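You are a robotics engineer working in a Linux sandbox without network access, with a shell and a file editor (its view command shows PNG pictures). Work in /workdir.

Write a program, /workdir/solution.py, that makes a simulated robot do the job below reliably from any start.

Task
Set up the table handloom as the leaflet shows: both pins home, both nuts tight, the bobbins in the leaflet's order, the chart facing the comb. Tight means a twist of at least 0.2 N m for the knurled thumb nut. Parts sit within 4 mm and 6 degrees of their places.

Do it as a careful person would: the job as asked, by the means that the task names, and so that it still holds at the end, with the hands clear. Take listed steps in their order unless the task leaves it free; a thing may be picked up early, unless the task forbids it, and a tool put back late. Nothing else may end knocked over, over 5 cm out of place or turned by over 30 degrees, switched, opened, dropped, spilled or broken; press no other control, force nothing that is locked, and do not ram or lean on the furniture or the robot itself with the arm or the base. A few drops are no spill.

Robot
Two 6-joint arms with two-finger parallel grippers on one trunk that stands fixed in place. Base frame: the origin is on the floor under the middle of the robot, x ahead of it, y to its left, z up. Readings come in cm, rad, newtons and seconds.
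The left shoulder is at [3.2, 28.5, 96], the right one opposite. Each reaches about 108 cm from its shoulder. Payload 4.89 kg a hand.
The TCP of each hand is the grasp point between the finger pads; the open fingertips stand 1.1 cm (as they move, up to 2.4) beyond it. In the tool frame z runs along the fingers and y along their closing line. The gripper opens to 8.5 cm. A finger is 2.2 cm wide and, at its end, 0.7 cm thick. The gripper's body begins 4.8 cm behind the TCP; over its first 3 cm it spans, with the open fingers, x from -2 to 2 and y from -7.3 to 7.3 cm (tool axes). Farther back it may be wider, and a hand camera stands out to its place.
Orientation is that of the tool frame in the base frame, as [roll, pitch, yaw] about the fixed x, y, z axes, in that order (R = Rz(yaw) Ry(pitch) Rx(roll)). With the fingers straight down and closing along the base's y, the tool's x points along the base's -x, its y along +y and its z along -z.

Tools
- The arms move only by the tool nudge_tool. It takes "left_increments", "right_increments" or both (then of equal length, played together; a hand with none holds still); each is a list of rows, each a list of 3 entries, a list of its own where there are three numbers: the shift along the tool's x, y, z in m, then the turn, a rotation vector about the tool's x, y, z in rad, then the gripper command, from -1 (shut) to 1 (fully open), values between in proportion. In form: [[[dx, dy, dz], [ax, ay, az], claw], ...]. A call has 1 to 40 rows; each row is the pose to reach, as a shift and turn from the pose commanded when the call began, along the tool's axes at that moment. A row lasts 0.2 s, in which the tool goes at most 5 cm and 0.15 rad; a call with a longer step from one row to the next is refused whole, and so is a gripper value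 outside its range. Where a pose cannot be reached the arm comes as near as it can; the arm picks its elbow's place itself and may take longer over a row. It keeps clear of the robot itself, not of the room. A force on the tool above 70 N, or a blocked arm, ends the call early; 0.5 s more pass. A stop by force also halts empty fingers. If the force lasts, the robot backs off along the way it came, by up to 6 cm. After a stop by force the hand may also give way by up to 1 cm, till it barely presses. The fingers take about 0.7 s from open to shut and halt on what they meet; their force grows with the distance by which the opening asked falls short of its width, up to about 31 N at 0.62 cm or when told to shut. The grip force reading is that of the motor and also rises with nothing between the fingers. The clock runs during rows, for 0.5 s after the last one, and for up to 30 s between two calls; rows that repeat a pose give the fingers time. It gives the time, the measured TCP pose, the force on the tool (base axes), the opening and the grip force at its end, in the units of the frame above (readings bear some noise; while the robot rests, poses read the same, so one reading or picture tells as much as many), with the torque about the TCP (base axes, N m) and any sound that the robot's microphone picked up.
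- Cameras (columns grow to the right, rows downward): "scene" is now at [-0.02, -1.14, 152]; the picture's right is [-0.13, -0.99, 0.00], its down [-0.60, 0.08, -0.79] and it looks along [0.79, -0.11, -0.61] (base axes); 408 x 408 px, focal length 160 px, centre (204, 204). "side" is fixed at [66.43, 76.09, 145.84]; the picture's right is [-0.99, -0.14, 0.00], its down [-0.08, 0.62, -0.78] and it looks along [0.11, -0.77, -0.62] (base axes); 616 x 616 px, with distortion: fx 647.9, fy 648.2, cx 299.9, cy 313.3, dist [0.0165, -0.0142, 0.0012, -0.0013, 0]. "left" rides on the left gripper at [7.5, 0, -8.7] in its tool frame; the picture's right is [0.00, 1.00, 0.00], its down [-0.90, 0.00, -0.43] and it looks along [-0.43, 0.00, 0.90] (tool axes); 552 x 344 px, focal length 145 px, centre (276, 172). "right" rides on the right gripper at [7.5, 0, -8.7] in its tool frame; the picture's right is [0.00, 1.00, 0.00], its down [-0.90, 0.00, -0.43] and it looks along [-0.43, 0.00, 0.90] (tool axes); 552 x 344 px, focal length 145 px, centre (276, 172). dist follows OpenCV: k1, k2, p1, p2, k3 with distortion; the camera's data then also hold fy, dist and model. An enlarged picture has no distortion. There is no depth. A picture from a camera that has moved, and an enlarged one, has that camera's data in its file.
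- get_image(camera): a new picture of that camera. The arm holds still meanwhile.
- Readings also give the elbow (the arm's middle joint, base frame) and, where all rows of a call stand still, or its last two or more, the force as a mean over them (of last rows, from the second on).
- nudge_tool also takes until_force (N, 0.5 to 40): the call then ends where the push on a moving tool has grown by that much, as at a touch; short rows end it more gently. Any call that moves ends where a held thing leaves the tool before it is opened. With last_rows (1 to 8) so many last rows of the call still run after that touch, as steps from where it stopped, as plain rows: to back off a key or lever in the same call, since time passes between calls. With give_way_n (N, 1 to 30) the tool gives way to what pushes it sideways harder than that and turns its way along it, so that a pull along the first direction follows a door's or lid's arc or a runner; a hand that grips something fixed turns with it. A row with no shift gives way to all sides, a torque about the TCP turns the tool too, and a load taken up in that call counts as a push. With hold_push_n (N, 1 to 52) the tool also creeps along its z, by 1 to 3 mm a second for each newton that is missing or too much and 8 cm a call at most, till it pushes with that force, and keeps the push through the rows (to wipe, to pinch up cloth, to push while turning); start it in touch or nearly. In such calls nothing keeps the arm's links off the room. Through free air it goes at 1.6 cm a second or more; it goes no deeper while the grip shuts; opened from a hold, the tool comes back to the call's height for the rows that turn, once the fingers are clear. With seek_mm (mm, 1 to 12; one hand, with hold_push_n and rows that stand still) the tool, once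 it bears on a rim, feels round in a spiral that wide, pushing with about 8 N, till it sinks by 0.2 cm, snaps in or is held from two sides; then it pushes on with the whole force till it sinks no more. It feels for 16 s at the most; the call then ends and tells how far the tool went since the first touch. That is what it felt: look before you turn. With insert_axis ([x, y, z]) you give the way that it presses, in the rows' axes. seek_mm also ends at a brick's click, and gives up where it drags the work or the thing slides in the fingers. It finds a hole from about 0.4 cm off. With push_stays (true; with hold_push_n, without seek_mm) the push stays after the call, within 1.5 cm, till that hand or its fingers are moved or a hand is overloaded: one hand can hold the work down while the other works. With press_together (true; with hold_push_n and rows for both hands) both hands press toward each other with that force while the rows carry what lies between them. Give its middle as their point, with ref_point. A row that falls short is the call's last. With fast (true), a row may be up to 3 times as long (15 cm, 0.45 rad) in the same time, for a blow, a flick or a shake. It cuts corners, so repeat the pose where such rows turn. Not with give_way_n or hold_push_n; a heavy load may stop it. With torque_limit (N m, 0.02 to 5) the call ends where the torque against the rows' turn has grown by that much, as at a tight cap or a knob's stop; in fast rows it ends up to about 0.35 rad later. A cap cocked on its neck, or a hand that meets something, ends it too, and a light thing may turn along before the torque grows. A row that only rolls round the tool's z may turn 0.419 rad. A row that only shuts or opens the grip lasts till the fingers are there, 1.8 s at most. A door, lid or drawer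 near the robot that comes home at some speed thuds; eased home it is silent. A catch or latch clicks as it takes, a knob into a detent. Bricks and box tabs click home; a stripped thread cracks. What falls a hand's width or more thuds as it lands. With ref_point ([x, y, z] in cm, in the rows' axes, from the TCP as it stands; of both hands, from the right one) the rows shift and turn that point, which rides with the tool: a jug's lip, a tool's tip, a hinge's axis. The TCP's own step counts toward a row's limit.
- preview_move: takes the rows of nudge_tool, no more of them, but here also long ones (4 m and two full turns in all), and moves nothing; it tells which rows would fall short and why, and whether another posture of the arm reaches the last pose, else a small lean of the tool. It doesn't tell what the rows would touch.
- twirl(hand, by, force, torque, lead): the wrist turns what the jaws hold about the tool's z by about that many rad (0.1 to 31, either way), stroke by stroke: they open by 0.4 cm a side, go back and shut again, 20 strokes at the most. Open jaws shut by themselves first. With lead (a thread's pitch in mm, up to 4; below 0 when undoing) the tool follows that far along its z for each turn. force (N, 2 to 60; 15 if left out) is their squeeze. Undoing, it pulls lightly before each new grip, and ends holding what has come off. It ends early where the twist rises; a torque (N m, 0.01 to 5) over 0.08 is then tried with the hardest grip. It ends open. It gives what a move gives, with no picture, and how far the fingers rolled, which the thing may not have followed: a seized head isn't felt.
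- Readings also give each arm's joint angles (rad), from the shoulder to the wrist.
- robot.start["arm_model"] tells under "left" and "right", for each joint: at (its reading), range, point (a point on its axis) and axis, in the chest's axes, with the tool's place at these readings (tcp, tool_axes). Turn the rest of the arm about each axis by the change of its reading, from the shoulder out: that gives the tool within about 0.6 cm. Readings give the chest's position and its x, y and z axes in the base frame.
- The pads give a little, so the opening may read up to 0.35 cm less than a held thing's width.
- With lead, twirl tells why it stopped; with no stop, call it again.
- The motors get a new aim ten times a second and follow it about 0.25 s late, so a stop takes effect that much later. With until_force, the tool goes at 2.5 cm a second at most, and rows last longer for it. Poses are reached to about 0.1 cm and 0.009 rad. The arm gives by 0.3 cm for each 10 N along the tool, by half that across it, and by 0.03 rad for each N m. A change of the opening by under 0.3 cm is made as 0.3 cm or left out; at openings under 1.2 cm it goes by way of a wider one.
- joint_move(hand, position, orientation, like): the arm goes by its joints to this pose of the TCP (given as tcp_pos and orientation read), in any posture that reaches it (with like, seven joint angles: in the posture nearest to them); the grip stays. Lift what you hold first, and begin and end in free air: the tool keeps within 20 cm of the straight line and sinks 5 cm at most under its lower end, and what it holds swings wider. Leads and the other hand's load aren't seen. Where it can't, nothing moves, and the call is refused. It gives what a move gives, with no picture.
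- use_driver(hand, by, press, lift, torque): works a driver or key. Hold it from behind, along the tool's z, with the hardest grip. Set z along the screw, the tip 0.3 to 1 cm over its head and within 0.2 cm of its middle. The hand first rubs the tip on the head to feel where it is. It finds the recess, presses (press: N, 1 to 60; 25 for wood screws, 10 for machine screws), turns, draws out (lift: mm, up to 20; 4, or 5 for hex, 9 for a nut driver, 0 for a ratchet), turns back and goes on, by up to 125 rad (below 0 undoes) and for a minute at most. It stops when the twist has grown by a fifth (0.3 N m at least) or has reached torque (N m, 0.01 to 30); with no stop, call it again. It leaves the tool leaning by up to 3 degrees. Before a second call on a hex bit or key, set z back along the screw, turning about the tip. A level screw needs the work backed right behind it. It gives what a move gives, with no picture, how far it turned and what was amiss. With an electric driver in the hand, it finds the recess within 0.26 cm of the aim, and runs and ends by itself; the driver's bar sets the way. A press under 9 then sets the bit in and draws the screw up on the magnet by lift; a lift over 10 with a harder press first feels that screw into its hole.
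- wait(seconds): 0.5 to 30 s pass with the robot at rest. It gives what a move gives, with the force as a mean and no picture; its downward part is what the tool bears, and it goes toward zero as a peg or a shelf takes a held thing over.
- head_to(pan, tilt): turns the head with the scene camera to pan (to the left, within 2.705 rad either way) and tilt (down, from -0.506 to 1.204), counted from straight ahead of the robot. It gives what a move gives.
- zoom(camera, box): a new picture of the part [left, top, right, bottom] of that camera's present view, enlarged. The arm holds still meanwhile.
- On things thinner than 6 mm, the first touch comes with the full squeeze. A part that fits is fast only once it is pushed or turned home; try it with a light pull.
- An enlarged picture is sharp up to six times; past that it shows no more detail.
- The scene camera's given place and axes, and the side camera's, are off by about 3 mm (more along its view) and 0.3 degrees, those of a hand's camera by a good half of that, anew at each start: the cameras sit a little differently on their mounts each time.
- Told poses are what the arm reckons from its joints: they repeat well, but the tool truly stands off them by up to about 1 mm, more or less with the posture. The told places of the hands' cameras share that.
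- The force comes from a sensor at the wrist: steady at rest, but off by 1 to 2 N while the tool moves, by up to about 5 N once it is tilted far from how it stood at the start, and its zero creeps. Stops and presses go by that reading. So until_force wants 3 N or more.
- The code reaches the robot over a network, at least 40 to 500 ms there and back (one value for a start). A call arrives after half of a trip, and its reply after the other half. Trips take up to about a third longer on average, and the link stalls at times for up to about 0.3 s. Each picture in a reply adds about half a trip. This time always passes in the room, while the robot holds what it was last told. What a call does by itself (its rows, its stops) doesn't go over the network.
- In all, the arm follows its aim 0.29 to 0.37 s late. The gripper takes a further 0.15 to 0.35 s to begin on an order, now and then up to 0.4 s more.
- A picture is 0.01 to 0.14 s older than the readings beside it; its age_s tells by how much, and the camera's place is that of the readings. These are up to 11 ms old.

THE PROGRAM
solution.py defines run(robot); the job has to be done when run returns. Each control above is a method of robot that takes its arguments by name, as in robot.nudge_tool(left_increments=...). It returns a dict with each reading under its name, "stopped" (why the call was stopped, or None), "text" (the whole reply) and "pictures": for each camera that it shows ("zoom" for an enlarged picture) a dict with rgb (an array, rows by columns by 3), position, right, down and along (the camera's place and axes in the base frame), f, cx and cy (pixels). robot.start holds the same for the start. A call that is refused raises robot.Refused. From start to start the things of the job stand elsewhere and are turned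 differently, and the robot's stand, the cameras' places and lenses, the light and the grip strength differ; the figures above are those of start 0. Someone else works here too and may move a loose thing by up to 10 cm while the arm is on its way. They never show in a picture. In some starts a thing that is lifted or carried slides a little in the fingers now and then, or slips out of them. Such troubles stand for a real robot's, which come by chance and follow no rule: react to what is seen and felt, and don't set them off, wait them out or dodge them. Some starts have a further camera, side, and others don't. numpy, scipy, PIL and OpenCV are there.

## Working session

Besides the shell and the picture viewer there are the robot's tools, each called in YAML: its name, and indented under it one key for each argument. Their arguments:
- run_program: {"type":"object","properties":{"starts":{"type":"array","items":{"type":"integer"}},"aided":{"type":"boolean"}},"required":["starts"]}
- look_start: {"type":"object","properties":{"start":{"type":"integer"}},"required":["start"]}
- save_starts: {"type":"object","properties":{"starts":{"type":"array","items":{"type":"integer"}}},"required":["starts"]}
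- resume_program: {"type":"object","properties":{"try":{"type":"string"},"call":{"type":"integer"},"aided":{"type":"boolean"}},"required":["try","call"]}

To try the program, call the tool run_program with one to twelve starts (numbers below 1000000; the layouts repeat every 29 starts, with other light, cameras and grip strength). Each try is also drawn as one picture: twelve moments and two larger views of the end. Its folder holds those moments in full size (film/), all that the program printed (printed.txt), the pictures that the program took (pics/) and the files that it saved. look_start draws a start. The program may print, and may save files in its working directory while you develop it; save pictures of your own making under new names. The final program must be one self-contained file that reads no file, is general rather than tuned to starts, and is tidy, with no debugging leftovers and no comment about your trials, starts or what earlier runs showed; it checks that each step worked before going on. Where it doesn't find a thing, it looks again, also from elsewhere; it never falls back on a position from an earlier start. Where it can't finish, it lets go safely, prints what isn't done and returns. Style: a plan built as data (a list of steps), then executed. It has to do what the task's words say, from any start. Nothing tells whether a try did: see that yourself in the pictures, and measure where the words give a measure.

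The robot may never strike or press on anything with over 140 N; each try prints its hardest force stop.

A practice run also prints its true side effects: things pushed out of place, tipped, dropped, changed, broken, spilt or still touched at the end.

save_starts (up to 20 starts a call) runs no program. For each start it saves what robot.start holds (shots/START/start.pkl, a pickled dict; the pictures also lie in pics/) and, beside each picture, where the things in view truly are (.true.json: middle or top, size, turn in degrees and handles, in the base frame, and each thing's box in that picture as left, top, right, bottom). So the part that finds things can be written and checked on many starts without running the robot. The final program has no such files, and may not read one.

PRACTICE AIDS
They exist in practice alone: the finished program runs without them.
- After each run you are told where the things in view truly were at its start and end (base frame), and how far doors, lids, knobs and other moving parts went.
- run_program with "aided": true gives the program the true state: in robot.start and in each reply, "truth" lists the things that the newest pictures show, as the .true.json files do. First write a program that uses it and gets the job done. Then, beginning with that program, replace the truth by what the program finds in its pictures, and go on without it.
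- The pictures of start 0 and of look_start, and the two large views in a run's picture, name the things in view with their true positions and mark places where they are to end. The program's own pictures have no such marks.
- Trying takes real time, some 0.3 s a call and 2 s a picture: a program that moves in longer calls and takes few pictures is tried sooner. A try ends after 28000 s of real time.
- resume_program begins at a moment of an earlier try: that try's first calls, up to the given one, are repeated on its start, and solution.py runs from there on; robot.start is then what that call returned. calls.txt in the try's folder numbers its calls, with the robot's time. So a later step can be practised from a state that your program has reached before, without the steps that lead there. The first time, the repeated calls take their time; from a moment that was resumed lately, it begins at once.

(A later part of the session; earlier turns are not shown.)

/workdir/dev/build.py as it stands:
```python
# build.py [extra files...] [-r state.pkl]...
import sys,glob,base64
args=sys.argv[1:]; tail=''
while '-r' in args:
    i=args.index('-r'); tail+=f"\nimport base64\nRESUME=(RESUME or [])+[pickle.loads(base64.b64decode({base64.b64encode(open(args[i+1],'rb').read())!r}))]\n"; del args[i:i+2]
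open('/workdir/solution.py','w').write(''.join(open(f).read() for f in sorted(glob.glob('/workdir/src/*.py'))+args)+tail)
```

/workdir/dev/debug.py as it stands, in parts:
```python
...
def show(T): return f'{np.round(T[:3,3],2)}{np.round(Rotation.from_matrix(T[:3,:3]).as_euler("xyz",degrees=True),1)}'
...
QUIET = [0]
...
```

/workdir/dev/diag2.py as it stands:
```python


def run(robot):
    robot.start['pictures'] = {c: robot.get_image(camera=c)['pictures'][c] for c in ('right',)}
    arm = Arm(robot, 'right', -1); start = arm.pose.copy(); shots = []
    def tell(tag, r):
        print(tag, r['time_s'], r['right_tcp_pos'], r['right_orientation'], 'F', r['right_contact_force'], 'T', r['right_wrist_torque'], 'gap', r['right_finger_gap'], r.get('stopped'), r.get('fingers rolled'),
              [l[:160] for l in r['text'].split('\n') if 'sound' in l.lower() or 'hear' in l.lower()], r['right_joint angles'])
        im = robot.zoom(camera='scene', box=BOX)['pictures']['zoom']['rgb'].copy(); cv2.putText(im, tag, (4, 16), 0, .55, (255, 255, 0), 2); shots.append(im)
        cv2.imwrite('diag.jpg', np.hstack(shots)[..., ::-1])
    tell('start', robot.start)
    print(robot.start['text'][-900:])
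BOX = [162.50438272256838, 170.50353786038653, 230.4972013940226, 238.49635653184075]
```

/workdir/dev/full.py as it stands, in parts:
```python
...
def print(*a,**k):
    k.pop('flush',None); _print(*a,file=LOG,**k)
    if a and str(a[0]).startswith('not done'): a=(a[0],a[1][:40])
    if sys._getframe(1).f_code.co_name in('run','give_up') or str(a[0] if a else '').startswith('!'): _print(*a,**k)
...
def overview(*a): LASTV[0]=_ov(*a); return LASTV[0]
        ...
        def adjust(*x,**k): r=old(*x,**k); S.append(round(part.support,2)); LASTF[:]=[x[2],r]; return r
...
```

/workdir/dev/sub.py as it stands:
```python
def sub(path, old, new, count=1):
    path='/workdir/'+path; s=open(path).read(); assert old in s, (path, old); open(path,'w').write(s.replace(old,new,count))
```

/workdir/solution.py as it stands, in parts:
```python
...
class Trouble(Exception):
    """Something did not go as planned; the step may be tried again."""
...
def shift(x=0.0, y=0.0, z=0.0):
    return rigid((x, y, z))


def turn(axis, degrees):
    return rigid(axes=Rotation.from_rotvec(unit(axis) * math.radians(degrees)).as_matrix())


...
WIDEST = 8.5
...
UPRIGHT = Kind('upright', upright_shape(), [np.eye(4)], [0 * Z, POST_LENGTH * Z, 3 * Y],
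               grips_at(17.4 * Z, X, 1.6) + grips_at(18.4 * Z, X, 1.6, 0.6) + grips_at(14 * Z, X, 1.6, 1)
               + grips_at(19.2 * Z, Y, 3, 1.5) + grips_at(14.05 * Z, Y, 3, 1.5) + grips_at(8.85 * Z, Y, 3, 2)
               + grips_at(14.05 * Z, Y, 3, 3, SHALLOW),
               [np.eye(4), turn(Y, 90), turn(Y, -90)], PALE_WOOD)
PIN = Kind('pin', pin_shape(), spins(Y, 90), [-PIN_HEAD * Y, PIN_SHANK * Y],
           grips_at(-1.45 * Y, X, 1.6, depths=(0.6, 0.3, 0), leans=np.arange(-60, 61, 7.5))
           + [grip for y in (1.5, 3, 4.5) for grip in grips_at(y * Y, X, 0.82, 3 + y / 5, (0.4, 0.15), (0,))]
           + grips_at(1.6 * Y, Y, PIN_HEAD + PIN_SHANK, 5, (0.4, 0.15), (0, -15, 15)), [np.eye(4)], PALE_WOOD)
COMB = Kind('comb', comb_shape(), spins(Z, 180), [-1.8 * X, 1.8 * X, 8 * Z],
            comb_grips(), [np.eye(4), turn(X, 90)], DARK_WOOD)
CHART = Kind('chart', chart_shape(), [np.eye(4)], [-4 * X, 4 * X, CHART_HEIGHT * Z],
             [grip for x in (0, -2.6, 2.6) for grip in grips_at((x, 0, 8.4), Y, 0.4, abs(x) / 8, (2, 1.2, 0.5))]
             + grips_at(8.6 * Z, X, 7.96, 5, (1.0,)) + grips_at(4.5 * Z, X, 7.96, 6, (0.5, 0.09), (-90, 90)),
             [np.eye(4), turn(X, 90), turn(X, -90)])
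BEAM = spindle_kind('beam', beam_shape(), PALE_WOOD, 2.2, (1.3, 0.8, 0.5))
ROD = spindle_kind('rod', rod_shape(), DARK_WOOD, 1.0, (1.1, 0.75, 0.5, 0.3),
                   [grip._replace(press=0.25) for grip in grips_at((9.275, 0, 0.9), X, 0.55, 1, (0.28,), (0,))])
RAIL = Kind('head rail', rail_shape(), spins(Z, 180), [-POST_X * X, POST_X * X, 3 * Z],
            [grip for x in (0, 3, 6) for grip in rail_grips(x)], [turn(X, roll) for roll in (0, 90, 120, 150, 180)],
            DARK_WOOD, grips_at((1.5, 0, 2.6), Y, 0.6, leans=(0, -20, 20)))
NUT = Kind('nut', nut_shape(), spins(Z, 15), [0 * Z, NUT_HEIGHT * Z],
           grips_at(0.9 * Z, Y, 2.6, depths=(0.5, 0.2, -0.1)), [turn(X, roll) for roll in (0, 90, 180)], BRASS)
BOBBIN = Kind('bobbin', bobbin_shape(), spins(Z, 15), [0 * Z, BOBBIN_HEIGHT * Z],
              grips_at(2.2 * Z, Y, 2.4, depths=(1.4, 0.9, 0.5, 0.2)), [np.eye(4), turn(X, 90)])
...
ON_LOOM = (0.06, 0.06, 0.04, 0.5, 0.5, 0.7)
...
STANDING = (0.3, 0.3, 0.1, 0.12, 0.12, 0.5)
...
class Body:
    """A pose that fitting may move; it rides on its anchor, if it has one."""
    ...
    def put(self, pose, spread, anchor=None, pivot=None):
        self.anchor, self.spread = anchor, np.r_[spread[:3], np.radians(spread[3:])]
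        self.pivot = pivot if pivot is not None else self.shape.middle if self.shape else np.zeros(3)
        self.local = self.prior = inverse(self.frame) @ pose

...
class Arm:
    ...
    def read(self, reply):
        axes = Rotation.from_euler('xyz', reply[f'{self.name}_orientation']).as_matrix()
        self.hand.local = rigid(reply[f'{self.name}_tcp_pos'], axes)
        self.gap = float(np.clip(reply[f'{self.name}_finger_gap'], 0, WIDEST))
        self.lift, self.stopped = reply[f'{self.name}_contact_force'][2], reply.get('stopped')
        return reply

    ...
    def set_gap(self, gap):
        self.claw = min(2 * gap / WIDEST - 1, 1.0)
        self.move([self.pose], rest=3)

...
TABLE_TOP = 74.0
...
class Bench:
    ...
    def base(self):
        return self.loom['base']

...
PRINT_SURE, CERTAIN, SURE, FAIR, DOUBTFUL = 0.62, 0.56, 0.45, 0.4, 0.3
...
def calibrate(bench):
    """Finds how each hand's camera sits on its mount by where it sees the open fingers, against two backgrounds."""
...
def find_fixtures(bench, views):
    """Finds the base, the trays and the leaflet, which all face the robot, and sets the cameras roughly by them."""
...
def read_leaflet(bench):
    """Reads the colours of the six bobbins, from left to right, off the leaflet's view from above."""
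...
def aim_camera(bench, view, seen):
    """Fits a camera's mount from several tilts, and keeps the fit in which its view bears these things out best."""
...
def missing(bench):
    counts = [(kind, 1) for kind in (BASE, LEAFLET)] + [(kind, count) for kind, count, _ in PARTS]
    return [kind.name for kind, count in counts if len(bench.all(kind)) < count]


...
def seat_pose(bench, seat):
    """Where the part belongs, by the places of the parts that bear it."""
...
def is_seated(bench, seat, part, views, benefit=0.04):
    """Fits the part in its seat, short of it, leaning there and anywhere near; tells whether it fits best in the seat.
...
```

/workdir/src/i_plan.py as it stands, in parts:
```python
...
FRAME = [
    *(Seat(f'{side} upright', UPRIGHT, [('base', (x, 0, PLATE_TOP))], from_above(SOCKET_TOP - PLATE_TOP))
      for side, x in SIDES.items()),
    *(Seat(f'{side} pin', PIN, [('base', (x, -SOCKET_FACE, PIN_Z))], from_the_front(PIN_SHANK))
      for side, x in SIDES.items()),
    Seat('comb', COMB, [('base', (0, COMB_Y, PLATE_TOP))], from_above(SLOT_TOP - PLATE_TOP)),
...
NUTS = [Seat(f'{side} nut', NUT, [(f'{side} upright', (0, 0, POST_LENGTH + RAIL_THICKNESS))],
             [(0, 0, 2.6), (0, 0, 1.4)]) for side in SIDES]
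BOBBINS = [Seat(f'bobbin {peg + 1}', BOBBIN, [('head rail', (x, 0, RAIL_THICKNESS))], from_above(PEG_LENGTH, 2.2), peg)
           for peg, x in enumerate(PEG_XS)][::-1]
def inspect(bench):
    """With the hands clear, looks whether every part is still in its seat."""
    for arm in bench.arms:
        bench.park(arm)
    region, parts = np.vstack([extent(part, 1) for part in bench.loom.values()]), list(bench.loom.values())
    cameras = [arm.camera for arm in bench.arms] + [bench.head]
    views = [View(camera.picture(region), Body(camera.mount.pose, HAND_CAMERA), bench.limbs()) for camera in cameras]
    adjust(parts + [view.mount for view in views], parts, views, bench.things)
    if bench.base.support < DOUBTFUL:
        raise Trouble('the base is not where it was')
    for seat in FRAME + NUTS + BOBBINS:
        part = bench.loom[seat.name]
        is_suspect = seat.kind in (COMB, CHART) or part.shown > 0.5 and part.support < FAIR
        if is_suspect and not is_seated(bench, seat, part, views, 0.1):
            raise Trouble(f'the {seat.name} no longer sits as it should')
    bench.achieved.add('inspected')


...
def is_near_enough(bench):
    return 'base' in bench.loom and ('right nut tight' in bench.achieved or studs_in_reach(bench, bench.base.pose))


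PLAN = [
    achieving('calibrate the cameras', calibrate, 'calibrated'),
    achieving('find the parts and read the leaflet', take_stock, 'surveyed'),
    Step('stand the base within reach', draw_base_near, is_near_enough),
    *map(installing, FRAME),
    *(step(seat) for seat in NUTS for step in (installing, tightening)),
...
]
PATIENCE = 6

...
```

resume_program:
  try: "046_start508"
  call: 450

```text
start 508: the program ran to its end; ended at 1385 s after 44 calls; force stops 0; side effects: none; picture: runs/049_start508/film.png
truly, at the start (base frame, cm): loom base middle [83.0, -3.6, 76.6], turned -93.0 degrees; locking pin middle [64.7, 34.2, 75.4], turned 2.0 degrees; loom upright middle [87.6, 23.9, 85.7], turned -88.0 degrees; locking pin middle [65.2, 20.7, 75.4], turned 2.0 degrees; loom upright middle [87.2, 36.9, 85.7], turned -88.0 degrees; warp beam middle [74.5, -29.0, 76.7], turned 0.0 degrees; warp beam middle [74.5, -34.0, 76.7], turned 0.0 degrees; head rail middle [78.8, -22.2, 77.4], turned 5.0 degrees; heddle rod middle [74.0, -50.2, 74.9], turned -170.0 degrees; red wool bobbin middle [71.3, 25.7, 76.4], turned -88.0 degrees; blue wool bobbin middle [71.5, 21.3, 76.4], turned -88.0 degrees; yellow wool bobbin middle [71.0, 34.5, 76.4], turned -88.0 degrees; cream wool bobbin middle [70.9, 38.9, 76.4], turned -88.0 degrees; green wool bobbin middle [71.6, 16.9, 76.4], turned -88.0 degrees; black wool bobbin middle [71.2, 30.1, 76.4], turned -88.0 degrees; carpet chart middle [78.8, 34.1, 79.6], turned -88.0 degrees
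truly, at the end (base frame, cm): loom base middle [82.4, -3.1, 76.6], turned -93.0 degrees; locking pin middle [80.9, -13.4, 77.3], turned -94.0 degrees; loom upright middle [83.0, 7.4, 86.9], turned -94.0 degrees; locking pin middle [82.0, 7.5, 77.3], turned -93.0 degrees; loom upright middle [81.8, -13.6, 86.9], turned -94.0 degrees; warp beam middle [80.3, -2.9, 82.5], turned 87.0 degrees; warp beam middle [80.3, -2.8, 92.9], turned 87.0 degrees; head rail middle [82.5, -3.0, 97.6], turned 87.0 degrees; heddle rod middle [84.5, -3.2, 87.9], turned -93.0 degrees; red wool bobbin middle [71.3, 25.7, 76.4], turned -88.0 degrees; blue wool bobbin middle [71.5, 21.3, 76.4], turned -88.0 degrees; yellow wool bobbin middle [71.0, 34.5, 76.4], turned -88.0 degrees; cream wool bobbin middle [70.9, 38.9, 76.4], turned -88.0 degrees; green wool bobbin middle [71.6, 16.9, 76.4], turned -88.0 degrees; black wool bobbin middle [71.2, 30.1, 76.4], turned -88.0 degrees; carpet chart middle [88.1, -3.4, 80.8], turned -93.0 degrees
0 1199.2 [ 0.   -0.05  0.02] 12 0.663 2 the twist at the wrist r 0.4 []
1 1213.5 [-0.04  0.09  0.  ] 4 0.0 2 the twist at the wrist r 0.5 []
2 1227.4 [-0.08  0.11  0.02] 5 0.0 2 the twist at the wrist r 0.5 []
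3 1241.9 [-0.07  0.09  0.05] 4 0.0 2 the twist at the wrist r 0.4 []
4 1256.1 [ 0.1  -0.02  0.03] 4 0.0 2 the twist at the wrist r 0.4 []
5 1270.0 [0.01 0.02 0.06] 4 0.0 2 the twist at the wrist r 0.5 []
6 1283.6 [ 0.05 -0.01  0.  ] 4 0.0 2 the twist at the wrist r 0.5 []
7 1297.8 [-0.05  0.09  0.02] 5 0.0 2 the twist at the wrist r 0.4 []
8 1312.3 [-0.05  0.07  0.05] 4 0.0 2 the twist at the wrist r 0.5 []
9 1326.5 [-0.06  0.1  -0.02] 4 0.0 2 the twist at the wrist r 0.5 []
10 1340.7 [-0.08  0.07  0.02] 5 0.0 2 the twist at the wrist r 0.5 []
11 1355.2 [ 0.12 -0.06  0.01] 5 0.0 2 the twist at the wrist r 0.6 []
12 1369.7 [-0.04  0.09  0.04] 4 0.0 2 the twist at the wrist r 0.6 []
13 1384.2 [ 0.07  0.01 -0.02] 4 0.0 2 the twist at the wrist r 0.5 []
```

```bash
cd /workdir && sed -i "s/print(robot.start\['text'\]\[-900:\])/print(robot.start['text'][:200], robot.start['text'][-200:])/" dev/diag2.py && python3 dev/build.py dev/diag2.py
```

```text
(no output)
```

resume_program:
  try: "046_start508"
  call: 451

```text
start 508: the program ran to its end; ended at 1201 s after 2 calls; force stops 0; side effects: none; picture: runs/050_start508/film.png
truly, at the start (base frame, cm): loom base middle [83.0, -3.6, 76.6], turned -93.0 degrees; locking pin middle [64.7, 34.2, 75.4], turned 2.0 degrees; loom upright middle [87.6, 23.9, 85.7], turned -88.0 degrees; locking pin middle [65.2, 20.7, 75.4], turned 2.0 degrees; loom upright middle [87.2, 36.9, 85.7], turned -88.0 degrees; warp beam middle [74.5, -29.0, 76.7], turned 0.0 degrees; warp beam middle [74.5, -34.0, 76.7], turned 0.0 degrees; head rail middle [78.8, -22.2, 77.4], turned 5.0 degrees; heddle rod middle [74.0, -50.2, 74.9], turned -170.0 degrees; red wool bobbin middle [71.3, 25.7, 76.4], turned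 -88.0 degrees; blue wool bobbin middle [71.5, 21.3, 76.4], turned -88.0 degrees; yellow wool bobbin middle [71.0, 34.5, 76.4], turned -88.0 degrees; cream wool bobbin middle [70.9, 38.9, 76.4], turned -88.0 degrees; green wool bobbin middle [71.6, 16.9, 76.4], turned -88.0 degrees; black wool bobbin middle [71.2, 30.1, 76.4], turned -88.0 degrees; carpet chart middle [78.8, 34.1, 79.6], turned -88.0 degrees
truly, at the end (base frame, cm): loom base middle [82.2, -2.7, 76.6], turned -92.0 degrees; locking pin middle [80.9, -13.2, 77.3], turned -92.0 degrees; loom upright middle [82.5, 7.7, 86.9], turned -93.0 degrees; locking pin middle [81.5, 7.7, 77.4], turned -91.0 degrees; loom upright middle [81.8, -13.2, 86.9], turned -92.0 degrees; warp beam middle [79.3, -2.4, 80.6], turned 93.0 degrees; warp beam middle [76.4, 1.4, 80.1], turned 109.0 degrees; head rail middle [82.2, -2.7, 97.6], turned 88.0 degrees; heddle rod middle [86.4, -3.0, 82.8], turned -84.0 degrees; red wool bobbin middle [71.3, 25.7, 76.4], turned -88.0 degrees; blue wool bobbin middle [71.5, 21.3, 76.4], turned -88.0 degrees; yellow wool bobbin middle [71.0, 34.5, 76.4], turned -88.0 degrees; cream wool bobbin middle [70.9, 38.9, 76.4], turned -88.0 degrees; green wool bobbin middle [71.6, 16.9, 76.4], turned -88.0 degrees; black wool bobbin middle [71.2, 30.1, 76.4], turned -88.0 degrees; carpet chart middle [87.9, -3.0, 80.8], turned -92.0 degrees
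start 1200.4 [81.79, -13.52, 99.84] [-3.14, 0.004, -1.245] F [-0.8, 0.7, -1.3] T [-0.09, -0.09, -0.01] gap 4.03 the twist at the wrist rose to the torque asked for 0.89 [] [0.192, 0.805, 0.0, 0.803, 1.609, 1.567, -1.705]
time_s: 1200.4
left_tcp_pos: [65.15, 36.76, 106.04]
left_orientation: [-2.607, 0.231, -3.007]
left_contact_force: [1.7, -0.4, -0.1]
left_mean force: [1.72, -0.29, 0.0]
left_wrist_torque: [0.09, 0.21,  0.0, 95.99]
chest axes: [[1.0, 0.0, 0.0], [0.0, 1.0, 0.0], [0.0, 0.0, 1.0]]
head pan, tilt: [-0.086, 0.675]
fingers rolled: 0.89
strokes: 2
stopped: the twist at the wrist rose to the torque asked for
```

```bash
cd /workdir && cp -r src bak/src_046 && python3 - <<'E'
exec(open('/workdir/dev/sub.py').read())
sub('src/i_plan.py','''    """With the hands clear, looks whether every part is still in its seat."""
    for arm''','''    """With the hands clear, looks whether every part is still in its seat; last at those that fallen ones may cover."""
    def is_amiss(seat):
        part = bench.loom[seat.name]
        is_suspect = seat.kind in (COMB, CHART) or part.shown > 0.5 and part.support < FAIR
        return is_suspect and not is_seated(bench, seat, part, views, 0.1)

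    for arm''')
sub('src/i_plan.py','''    for seat in FRAME + NUTS + BOBBINS:
        part = bench.loom[seat.name]
        is_suspect = seat.kind in (COMB, CHART) or part.shown > 0.5 and part.support < FAIR
        if is_suspect and not is_seated(bench, seat, part, views, 0.1):
            raise Trouble(f'the {seat.name} no longer sits as it should')
''','''    for kinds in ((BOBBIN, NUT, RAIL, BEAM, ROD), (CHART, COMB, PIN, UPRIGHT)):
        if amiss := [seat.name for seat in reversed(FRAME + NUTS + BOBBINS) if seat.kind in kinds and is_amiss(seat)]:
            raise Trouble('no longer in place: ' + ', '.join(amiss))
''')
E
sed -n '/^def _tell/,$p' dev/full.py; cat > dev/seeded.py <<'E'

def _seed(bench):
    for arm in bench.arms: arm.set_gap(WIDEST)
    calibrate(bench)
    QUIET[0] = 1
    views = overview(bench, 0); find_fixtures(bench, views)
    bench.base.put(shift(82.2, -2.8, TABLE_TOP) @ turn(Z, -92), STANDING)
    for seat in FRAME + NUTS + BOBBINS:
        part = Body(np.eye(4), ON_LOOM, seat.kind.shape, seat.kind.name, seat.kind)
        part.put(seat_pose(bench, seat), ON_LOOM, bench.base, np.zeros(3)); part.goal = part.pose
        bench.things.append(part); bench.loom[seat.name] = part
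    seen = [t for t in bench.loom.values() if t.kind not in (BEAM, ROD)]
    aim_camera(bench, views[-1], seen)
    adjust(seen + [v.mount for v in views], seen, views, bench.things, (0.3, 0.2, 0.15, 0.08, 0.06, 0.04))
    read_leaflet(bench)
    for seat in BOBBINS: bench.loom[seat.name].colour = bench.wanted[seat.peg]
    bench.achieved |= {'aligned', 'surveyed', 'left nut tight', 'right nut tight'}
    QUIET[0] = 0
    print('! seeded', show(bench.base.pose), missing(bench))
PLAN[0] = PLAN[0]._replace(act=_seed)
PATIENCE = 3
_t0 = time.process_time(); _undone = undone
def undone(bench):
    if time.process_time() - _t0 > 900: globals()['PATIENCE'] = 0
    return _undone(bench)
E
python3 dev/build.py dev/debug.py dev/full.py dev/seeded.py && python3 -c "import ast;ast.parse(open('solution.py').read())"
```

```text
def _tell(name):
    f=globals()[name]
    def g(*a,**k):
        print(f' > {name} t{NOW[0]}',*[x.name for x in a if isinstance(x,(Arm,Body,Seat))]); return f(*a,**k)
    globals()[name]=g
for _n in('slide','make_room','lay_down','hand_over','find_in_hand','close_in','line_up','set_down'): _tell(_n)
_pick=pick
def pick(bench,arm,grip,source):
    try: _pick(bench,arm,grip,source)
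    finally: print(f'  weight {source.part.name} {arm.tare-arm.lift:.1f}')
LASTV=[0]; _ov=overview
def overview(*a): LASTV[0]=_ov(*a); return LASTV[0]
def _quiet(name):
    f=globals()[name]
    def g(bench,*a):
        q=QUIET[0]; QUIET[0]=1; part=a[1] if name=='is_seated' else a[0].load; p=part.pose.copy(); S=[]; global adjust; old=adjust
        def adjust(*x,**k): r=old(*x,**k); S.append(round(part.support,2)); LASTF[:]=[x[2],r]; return r
        try: r=f(bench,*a)
        finally: QUIET[0]=q; adjust=old
        print(f'  {name} {part.name} {r} support {part.support:.2f} moved {part.middle-carry(p,part.shape.middle)} {gap_between(p,part.pose)[1]:.1f}deg',np.array(S if len(S)<9 else [S[0],max(S)]))
        if name=='find_in_hand' and len(a)==2: adjust([],[part],a[1],bench.things,(0.04,)) if 0 else PIC(bench,part,a[1])
        return r
    globals()[name]=g
LASTF=[]
def PIC(bench,part,views):
    _count[0]+=1; r=[s for v in views for s in [Sighting(v,part,bench.things)] if len(s.points) and not s.match(0.04)]; print(f'  pic{_count[0]}')
    ims=[overlay(v,r) for v in views[:6]]; h=max(i.shape[0] for i in ims)
    cv2.imwrite(f'fit{_count[0]:03d}.jpg',np.hstack([np.pad(i,((0,h-i.shape[0]),(0,3),(0,0))) for i in ims])[...,::-1],[cv2.IMWRITE_JPEG_QUALITY,85])
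_quiet('is_seated'); _quiet('find_in_hand')
_bo=Bench.back_out
def _bo2(self,arm): print('! back out',arm.name,show(arm.pose)); _bo(self,arm)
Bench.back_out=_bo2
def _wrap(step):
    def act(bench):
        n=bench.robot.n; print(f'== {step.name} call {n} t{NOW[0]} cpu{time.process_time():.0f}')
        pickle.dump(snapshot(bench),open(f'state_{n}.pkl','wb')); QUIET[0]=step is _PLAN[1]
        try: step.act(bench)
        except Trouble: _print(f'[call {n}-{bench.robot.n} t{NOW[0]:.0f}]',end=' '); raise
        except Exception: traceback.print_exc(file=sys.stdout); traceback.print_exc(file=LOG); raise
        finally:
            if step is _PLAN[0] or QUIET[0]: print('  mounts',*[show(a.camera.mount.pose) for a in bench.arms])
            if QUIET[0]:
                print('  stock',' '.join(f'{t.name[:4]}{t.support:.2f}/{t.shown:.1f}' for t in bench.things),'missing',missing(bench))
                cv2.imwrite(f'stock_{n}.jpg',np.vstack([np.pad(i,((0,2),(0,max(0,1700-i.shape[1])),(0,0)))[:,:1700] for i in [overlay(v,[s for t in bench.things for s in [Sighting(v,t,bench.things)] if len(s.points) and not s.match(0.08)]) for v in LASTV[0]]])[...,::-1],[cv2.IMWRITE_JPEG_QUALITY,85])
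    return step._replace(act=act,is_done=lambda b:step.is_done(b) or any(s in step.name for s in SKIP))
_PLAN=PLAN; PLAN=[_wrap(s) for s in PLAN]
_run=run
def run(robot):
    robot=Counted(robot); _run(robot); pickle.dump(snapshot(BENCH[0]),open(f'state_{robot.n}.pkl','wb')); print(f'end call {robot.n} t{NOW[0]} cpu{time.process_time():.0f}')
```

resume_program:
  try: "046_start508"
  call: 582

```text
start 508: the program ran to its end; ended at 1978 s after 234 calls; force stops 0; side effects: none; picture: runs/051_start508/film.png
truly, at the start (base frame, cm): loom base middle [83.0, -3.6, 76.6], turned -93.0 degrees; locking pin middle [64.7, 34.2, 75.4], turned 2.0 degrees; loom upright middle [87.6, 23.9, 85.7], turned -88.0 degrees; locking pin middle [65.2, 20.7, 75.4], turned 2.0 degrees; loom upright middle [87.2, 36.9, 85.7], turned -88.0 degrees; warp beam middle [74.5, -29.0, 76.7], turned 0.0 degrees; warp beam middle [74.5, -34.0, 76.7], turned 0.0 degrees; head rail middle [78.8, -22.2, 77.4], turned 5.0 degrees; heddle rod middle [74.0, -50.2, 74.9], turned -170.0 degrees; red wool bobbin middle [71.3, 25.7, 76.4], turned -88.0 degrees; blue wool bobbin middle [71.5, 21.3, 76.4], turned -88.0 degrees; yellow wool bobbin middle [71.0, 34.5, 76.4], turned -88.0 degrees; cream wool bobbin middle [70.9, 38.9, 76.4], turned -88.0 degrees; green wool bobbin middle [71.6, 16.9, 76.4], turned -88.0 degrees; black wool bobbin middle [71.2, 30.1, 76.4], turned -88.0 degrees; carpet chart middle [78.8, 34.1, 79.6], turned -88.0 degrees
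truly, at the end (base frame, cm): loom base middle [82.2, -2.8, 76.6], turned -92.0 degrees; locking pin middle [80.9, -13.2, 77.3], turned -92.0 degrees; loom upright middle [82.6, 7.7, 86.9], turned -93.0 degrees; locking pin middle [81.6, 7.7, 77.4], turned -91.0 degrees; loom upright middle [81.9, -13.2, 86.9], turned -92.0 degrees; warp beam middle [79.3, -2.4, 80.6], turned 93.0 degrees; warp beam middle [76.4, 1.5, 80.0], turned 109.0 degrees; head rail middle [82.3, -2.7, 97.6], turned 88.0 degrees; heddle rod middle [86.4, -3.1, 82.7], turned -85.0 degrees; red wool bobbin middle [82.5, 4.8, 98.8], turned -165.0 degrees; blue wool bobbin middle [82.3, -1.2, 98.8], turned 150.0 degrees; yellow wool bobbin middle [82.2, -4.1, 98.8], turned 150.0 degrees; cream wool bobbin middle [82.4, 1.8, 98.8], turned -166.0 degrees; green wool bobbin middle [82.1, -7.2, 98.8], turned 150.0 degrees; black wool bobbin middle [82.0, -10.2, 98.8], turned -69.0 degrees; carpet chart middle [87.9, -3.0, 80.8], turned -92.0 degrees
! seeded [82.17 -2.81 73.95][ -0.   -0.1 -92. ] []
[call 28-33 t1471] inspect the loom: no longer in place: upper beam, back rod, front rod, lower beam
! lost beam 0.44/5.7 at [79.91 -2.42 82.08]
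! lost rod 0.30/6.7 at [79.84 -2.63 87.82]
! lost rod 0.37/5.9 at [84.19 -2.89 88.16]
! lost beam 0.29/5.7 at [79.93 -2.83 92.79]
[call 77-85 t1602] put the lower beam in place: the fingers met something on the way to the beam
! lost beam 0.68/5.9 at [76.44  1.44 79.95]
[call 129-137 t1734] put the lower beam in place: the fingers met something on the way to the beam
! lost beam 0.70/5.9 at [76.44  1.44 79.92]
! lost beam 0.29/5.9 at [ 80.16 -29.72  77.35]
[call 181-188 t1860] put the lower beam in place: the fingers met something on the way to the beam
! lost beam 0.70/5.9 at [76.41  1.43 79.9 ]
not done: put the lower beam in place; put the fro
end call 234 t1978.4 cpu788
```

```bash
cd /workdir && python3 dev/build.py && OMP_NUM_THREADS=1 timeout 300 python3 dev/dry.py 19 && python3 dev/build.py && cp solution.py bak/solution_052.py && diff bak/solution_045.py solution.py; awk 'length>120' solution.py | wc -l; grep -c "DEV ONLY\|pickle\|imwrite" solution.py
```

```text
== 19   draw_base_near [-0.  -1.5  0. ][0. 0. 3.] False;  lay_down left True; robot 1089.6 cpu 50
2161c2161,2166
<     """With the hands clear, looks whether every part is still in its seat."""
---
>     """With the hands clear, looks whether every part is still in its seat; last at those that fallen ones may cover."""
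>     def is_amiss(seat):
>         part = bench.loom[seat.name]
>         is_suspect = seat.kind in (COMB, CHART) or part.shown > 0.5 and part.support < FAIR
>         return is_suspect and not is_seated(bench, seat, part, views, 0.1)
> 
2170,2174c2175,2177
<     for seat in FRAME + NUTS + BOBBINS:
<         part = bench.loom[seat.name]
<         is_suspect = seat.kind in (COMB, CHART) or part.shown > 0.5 and part.support < FAIR
<         if is_suspect and not is_seated(bench, seat, part, views, 0.1):
<             raise Trouble(f'the {seat.name} no longer sits as it should')
---
>     for kinds in ((BOBBIN, NUT, RAIL, BEAM, ROD), (CHART, COMB, PIN, UPRIGHT)):
>         if amiss := [seat.name for seat in reversed(FRAME + NUTS + BOBBINS) if seat.kind in kinds and is_amiss(seat)]:
>             raise Trouble('no longer in place: ' + ', '.join(amiss))
0
0
```

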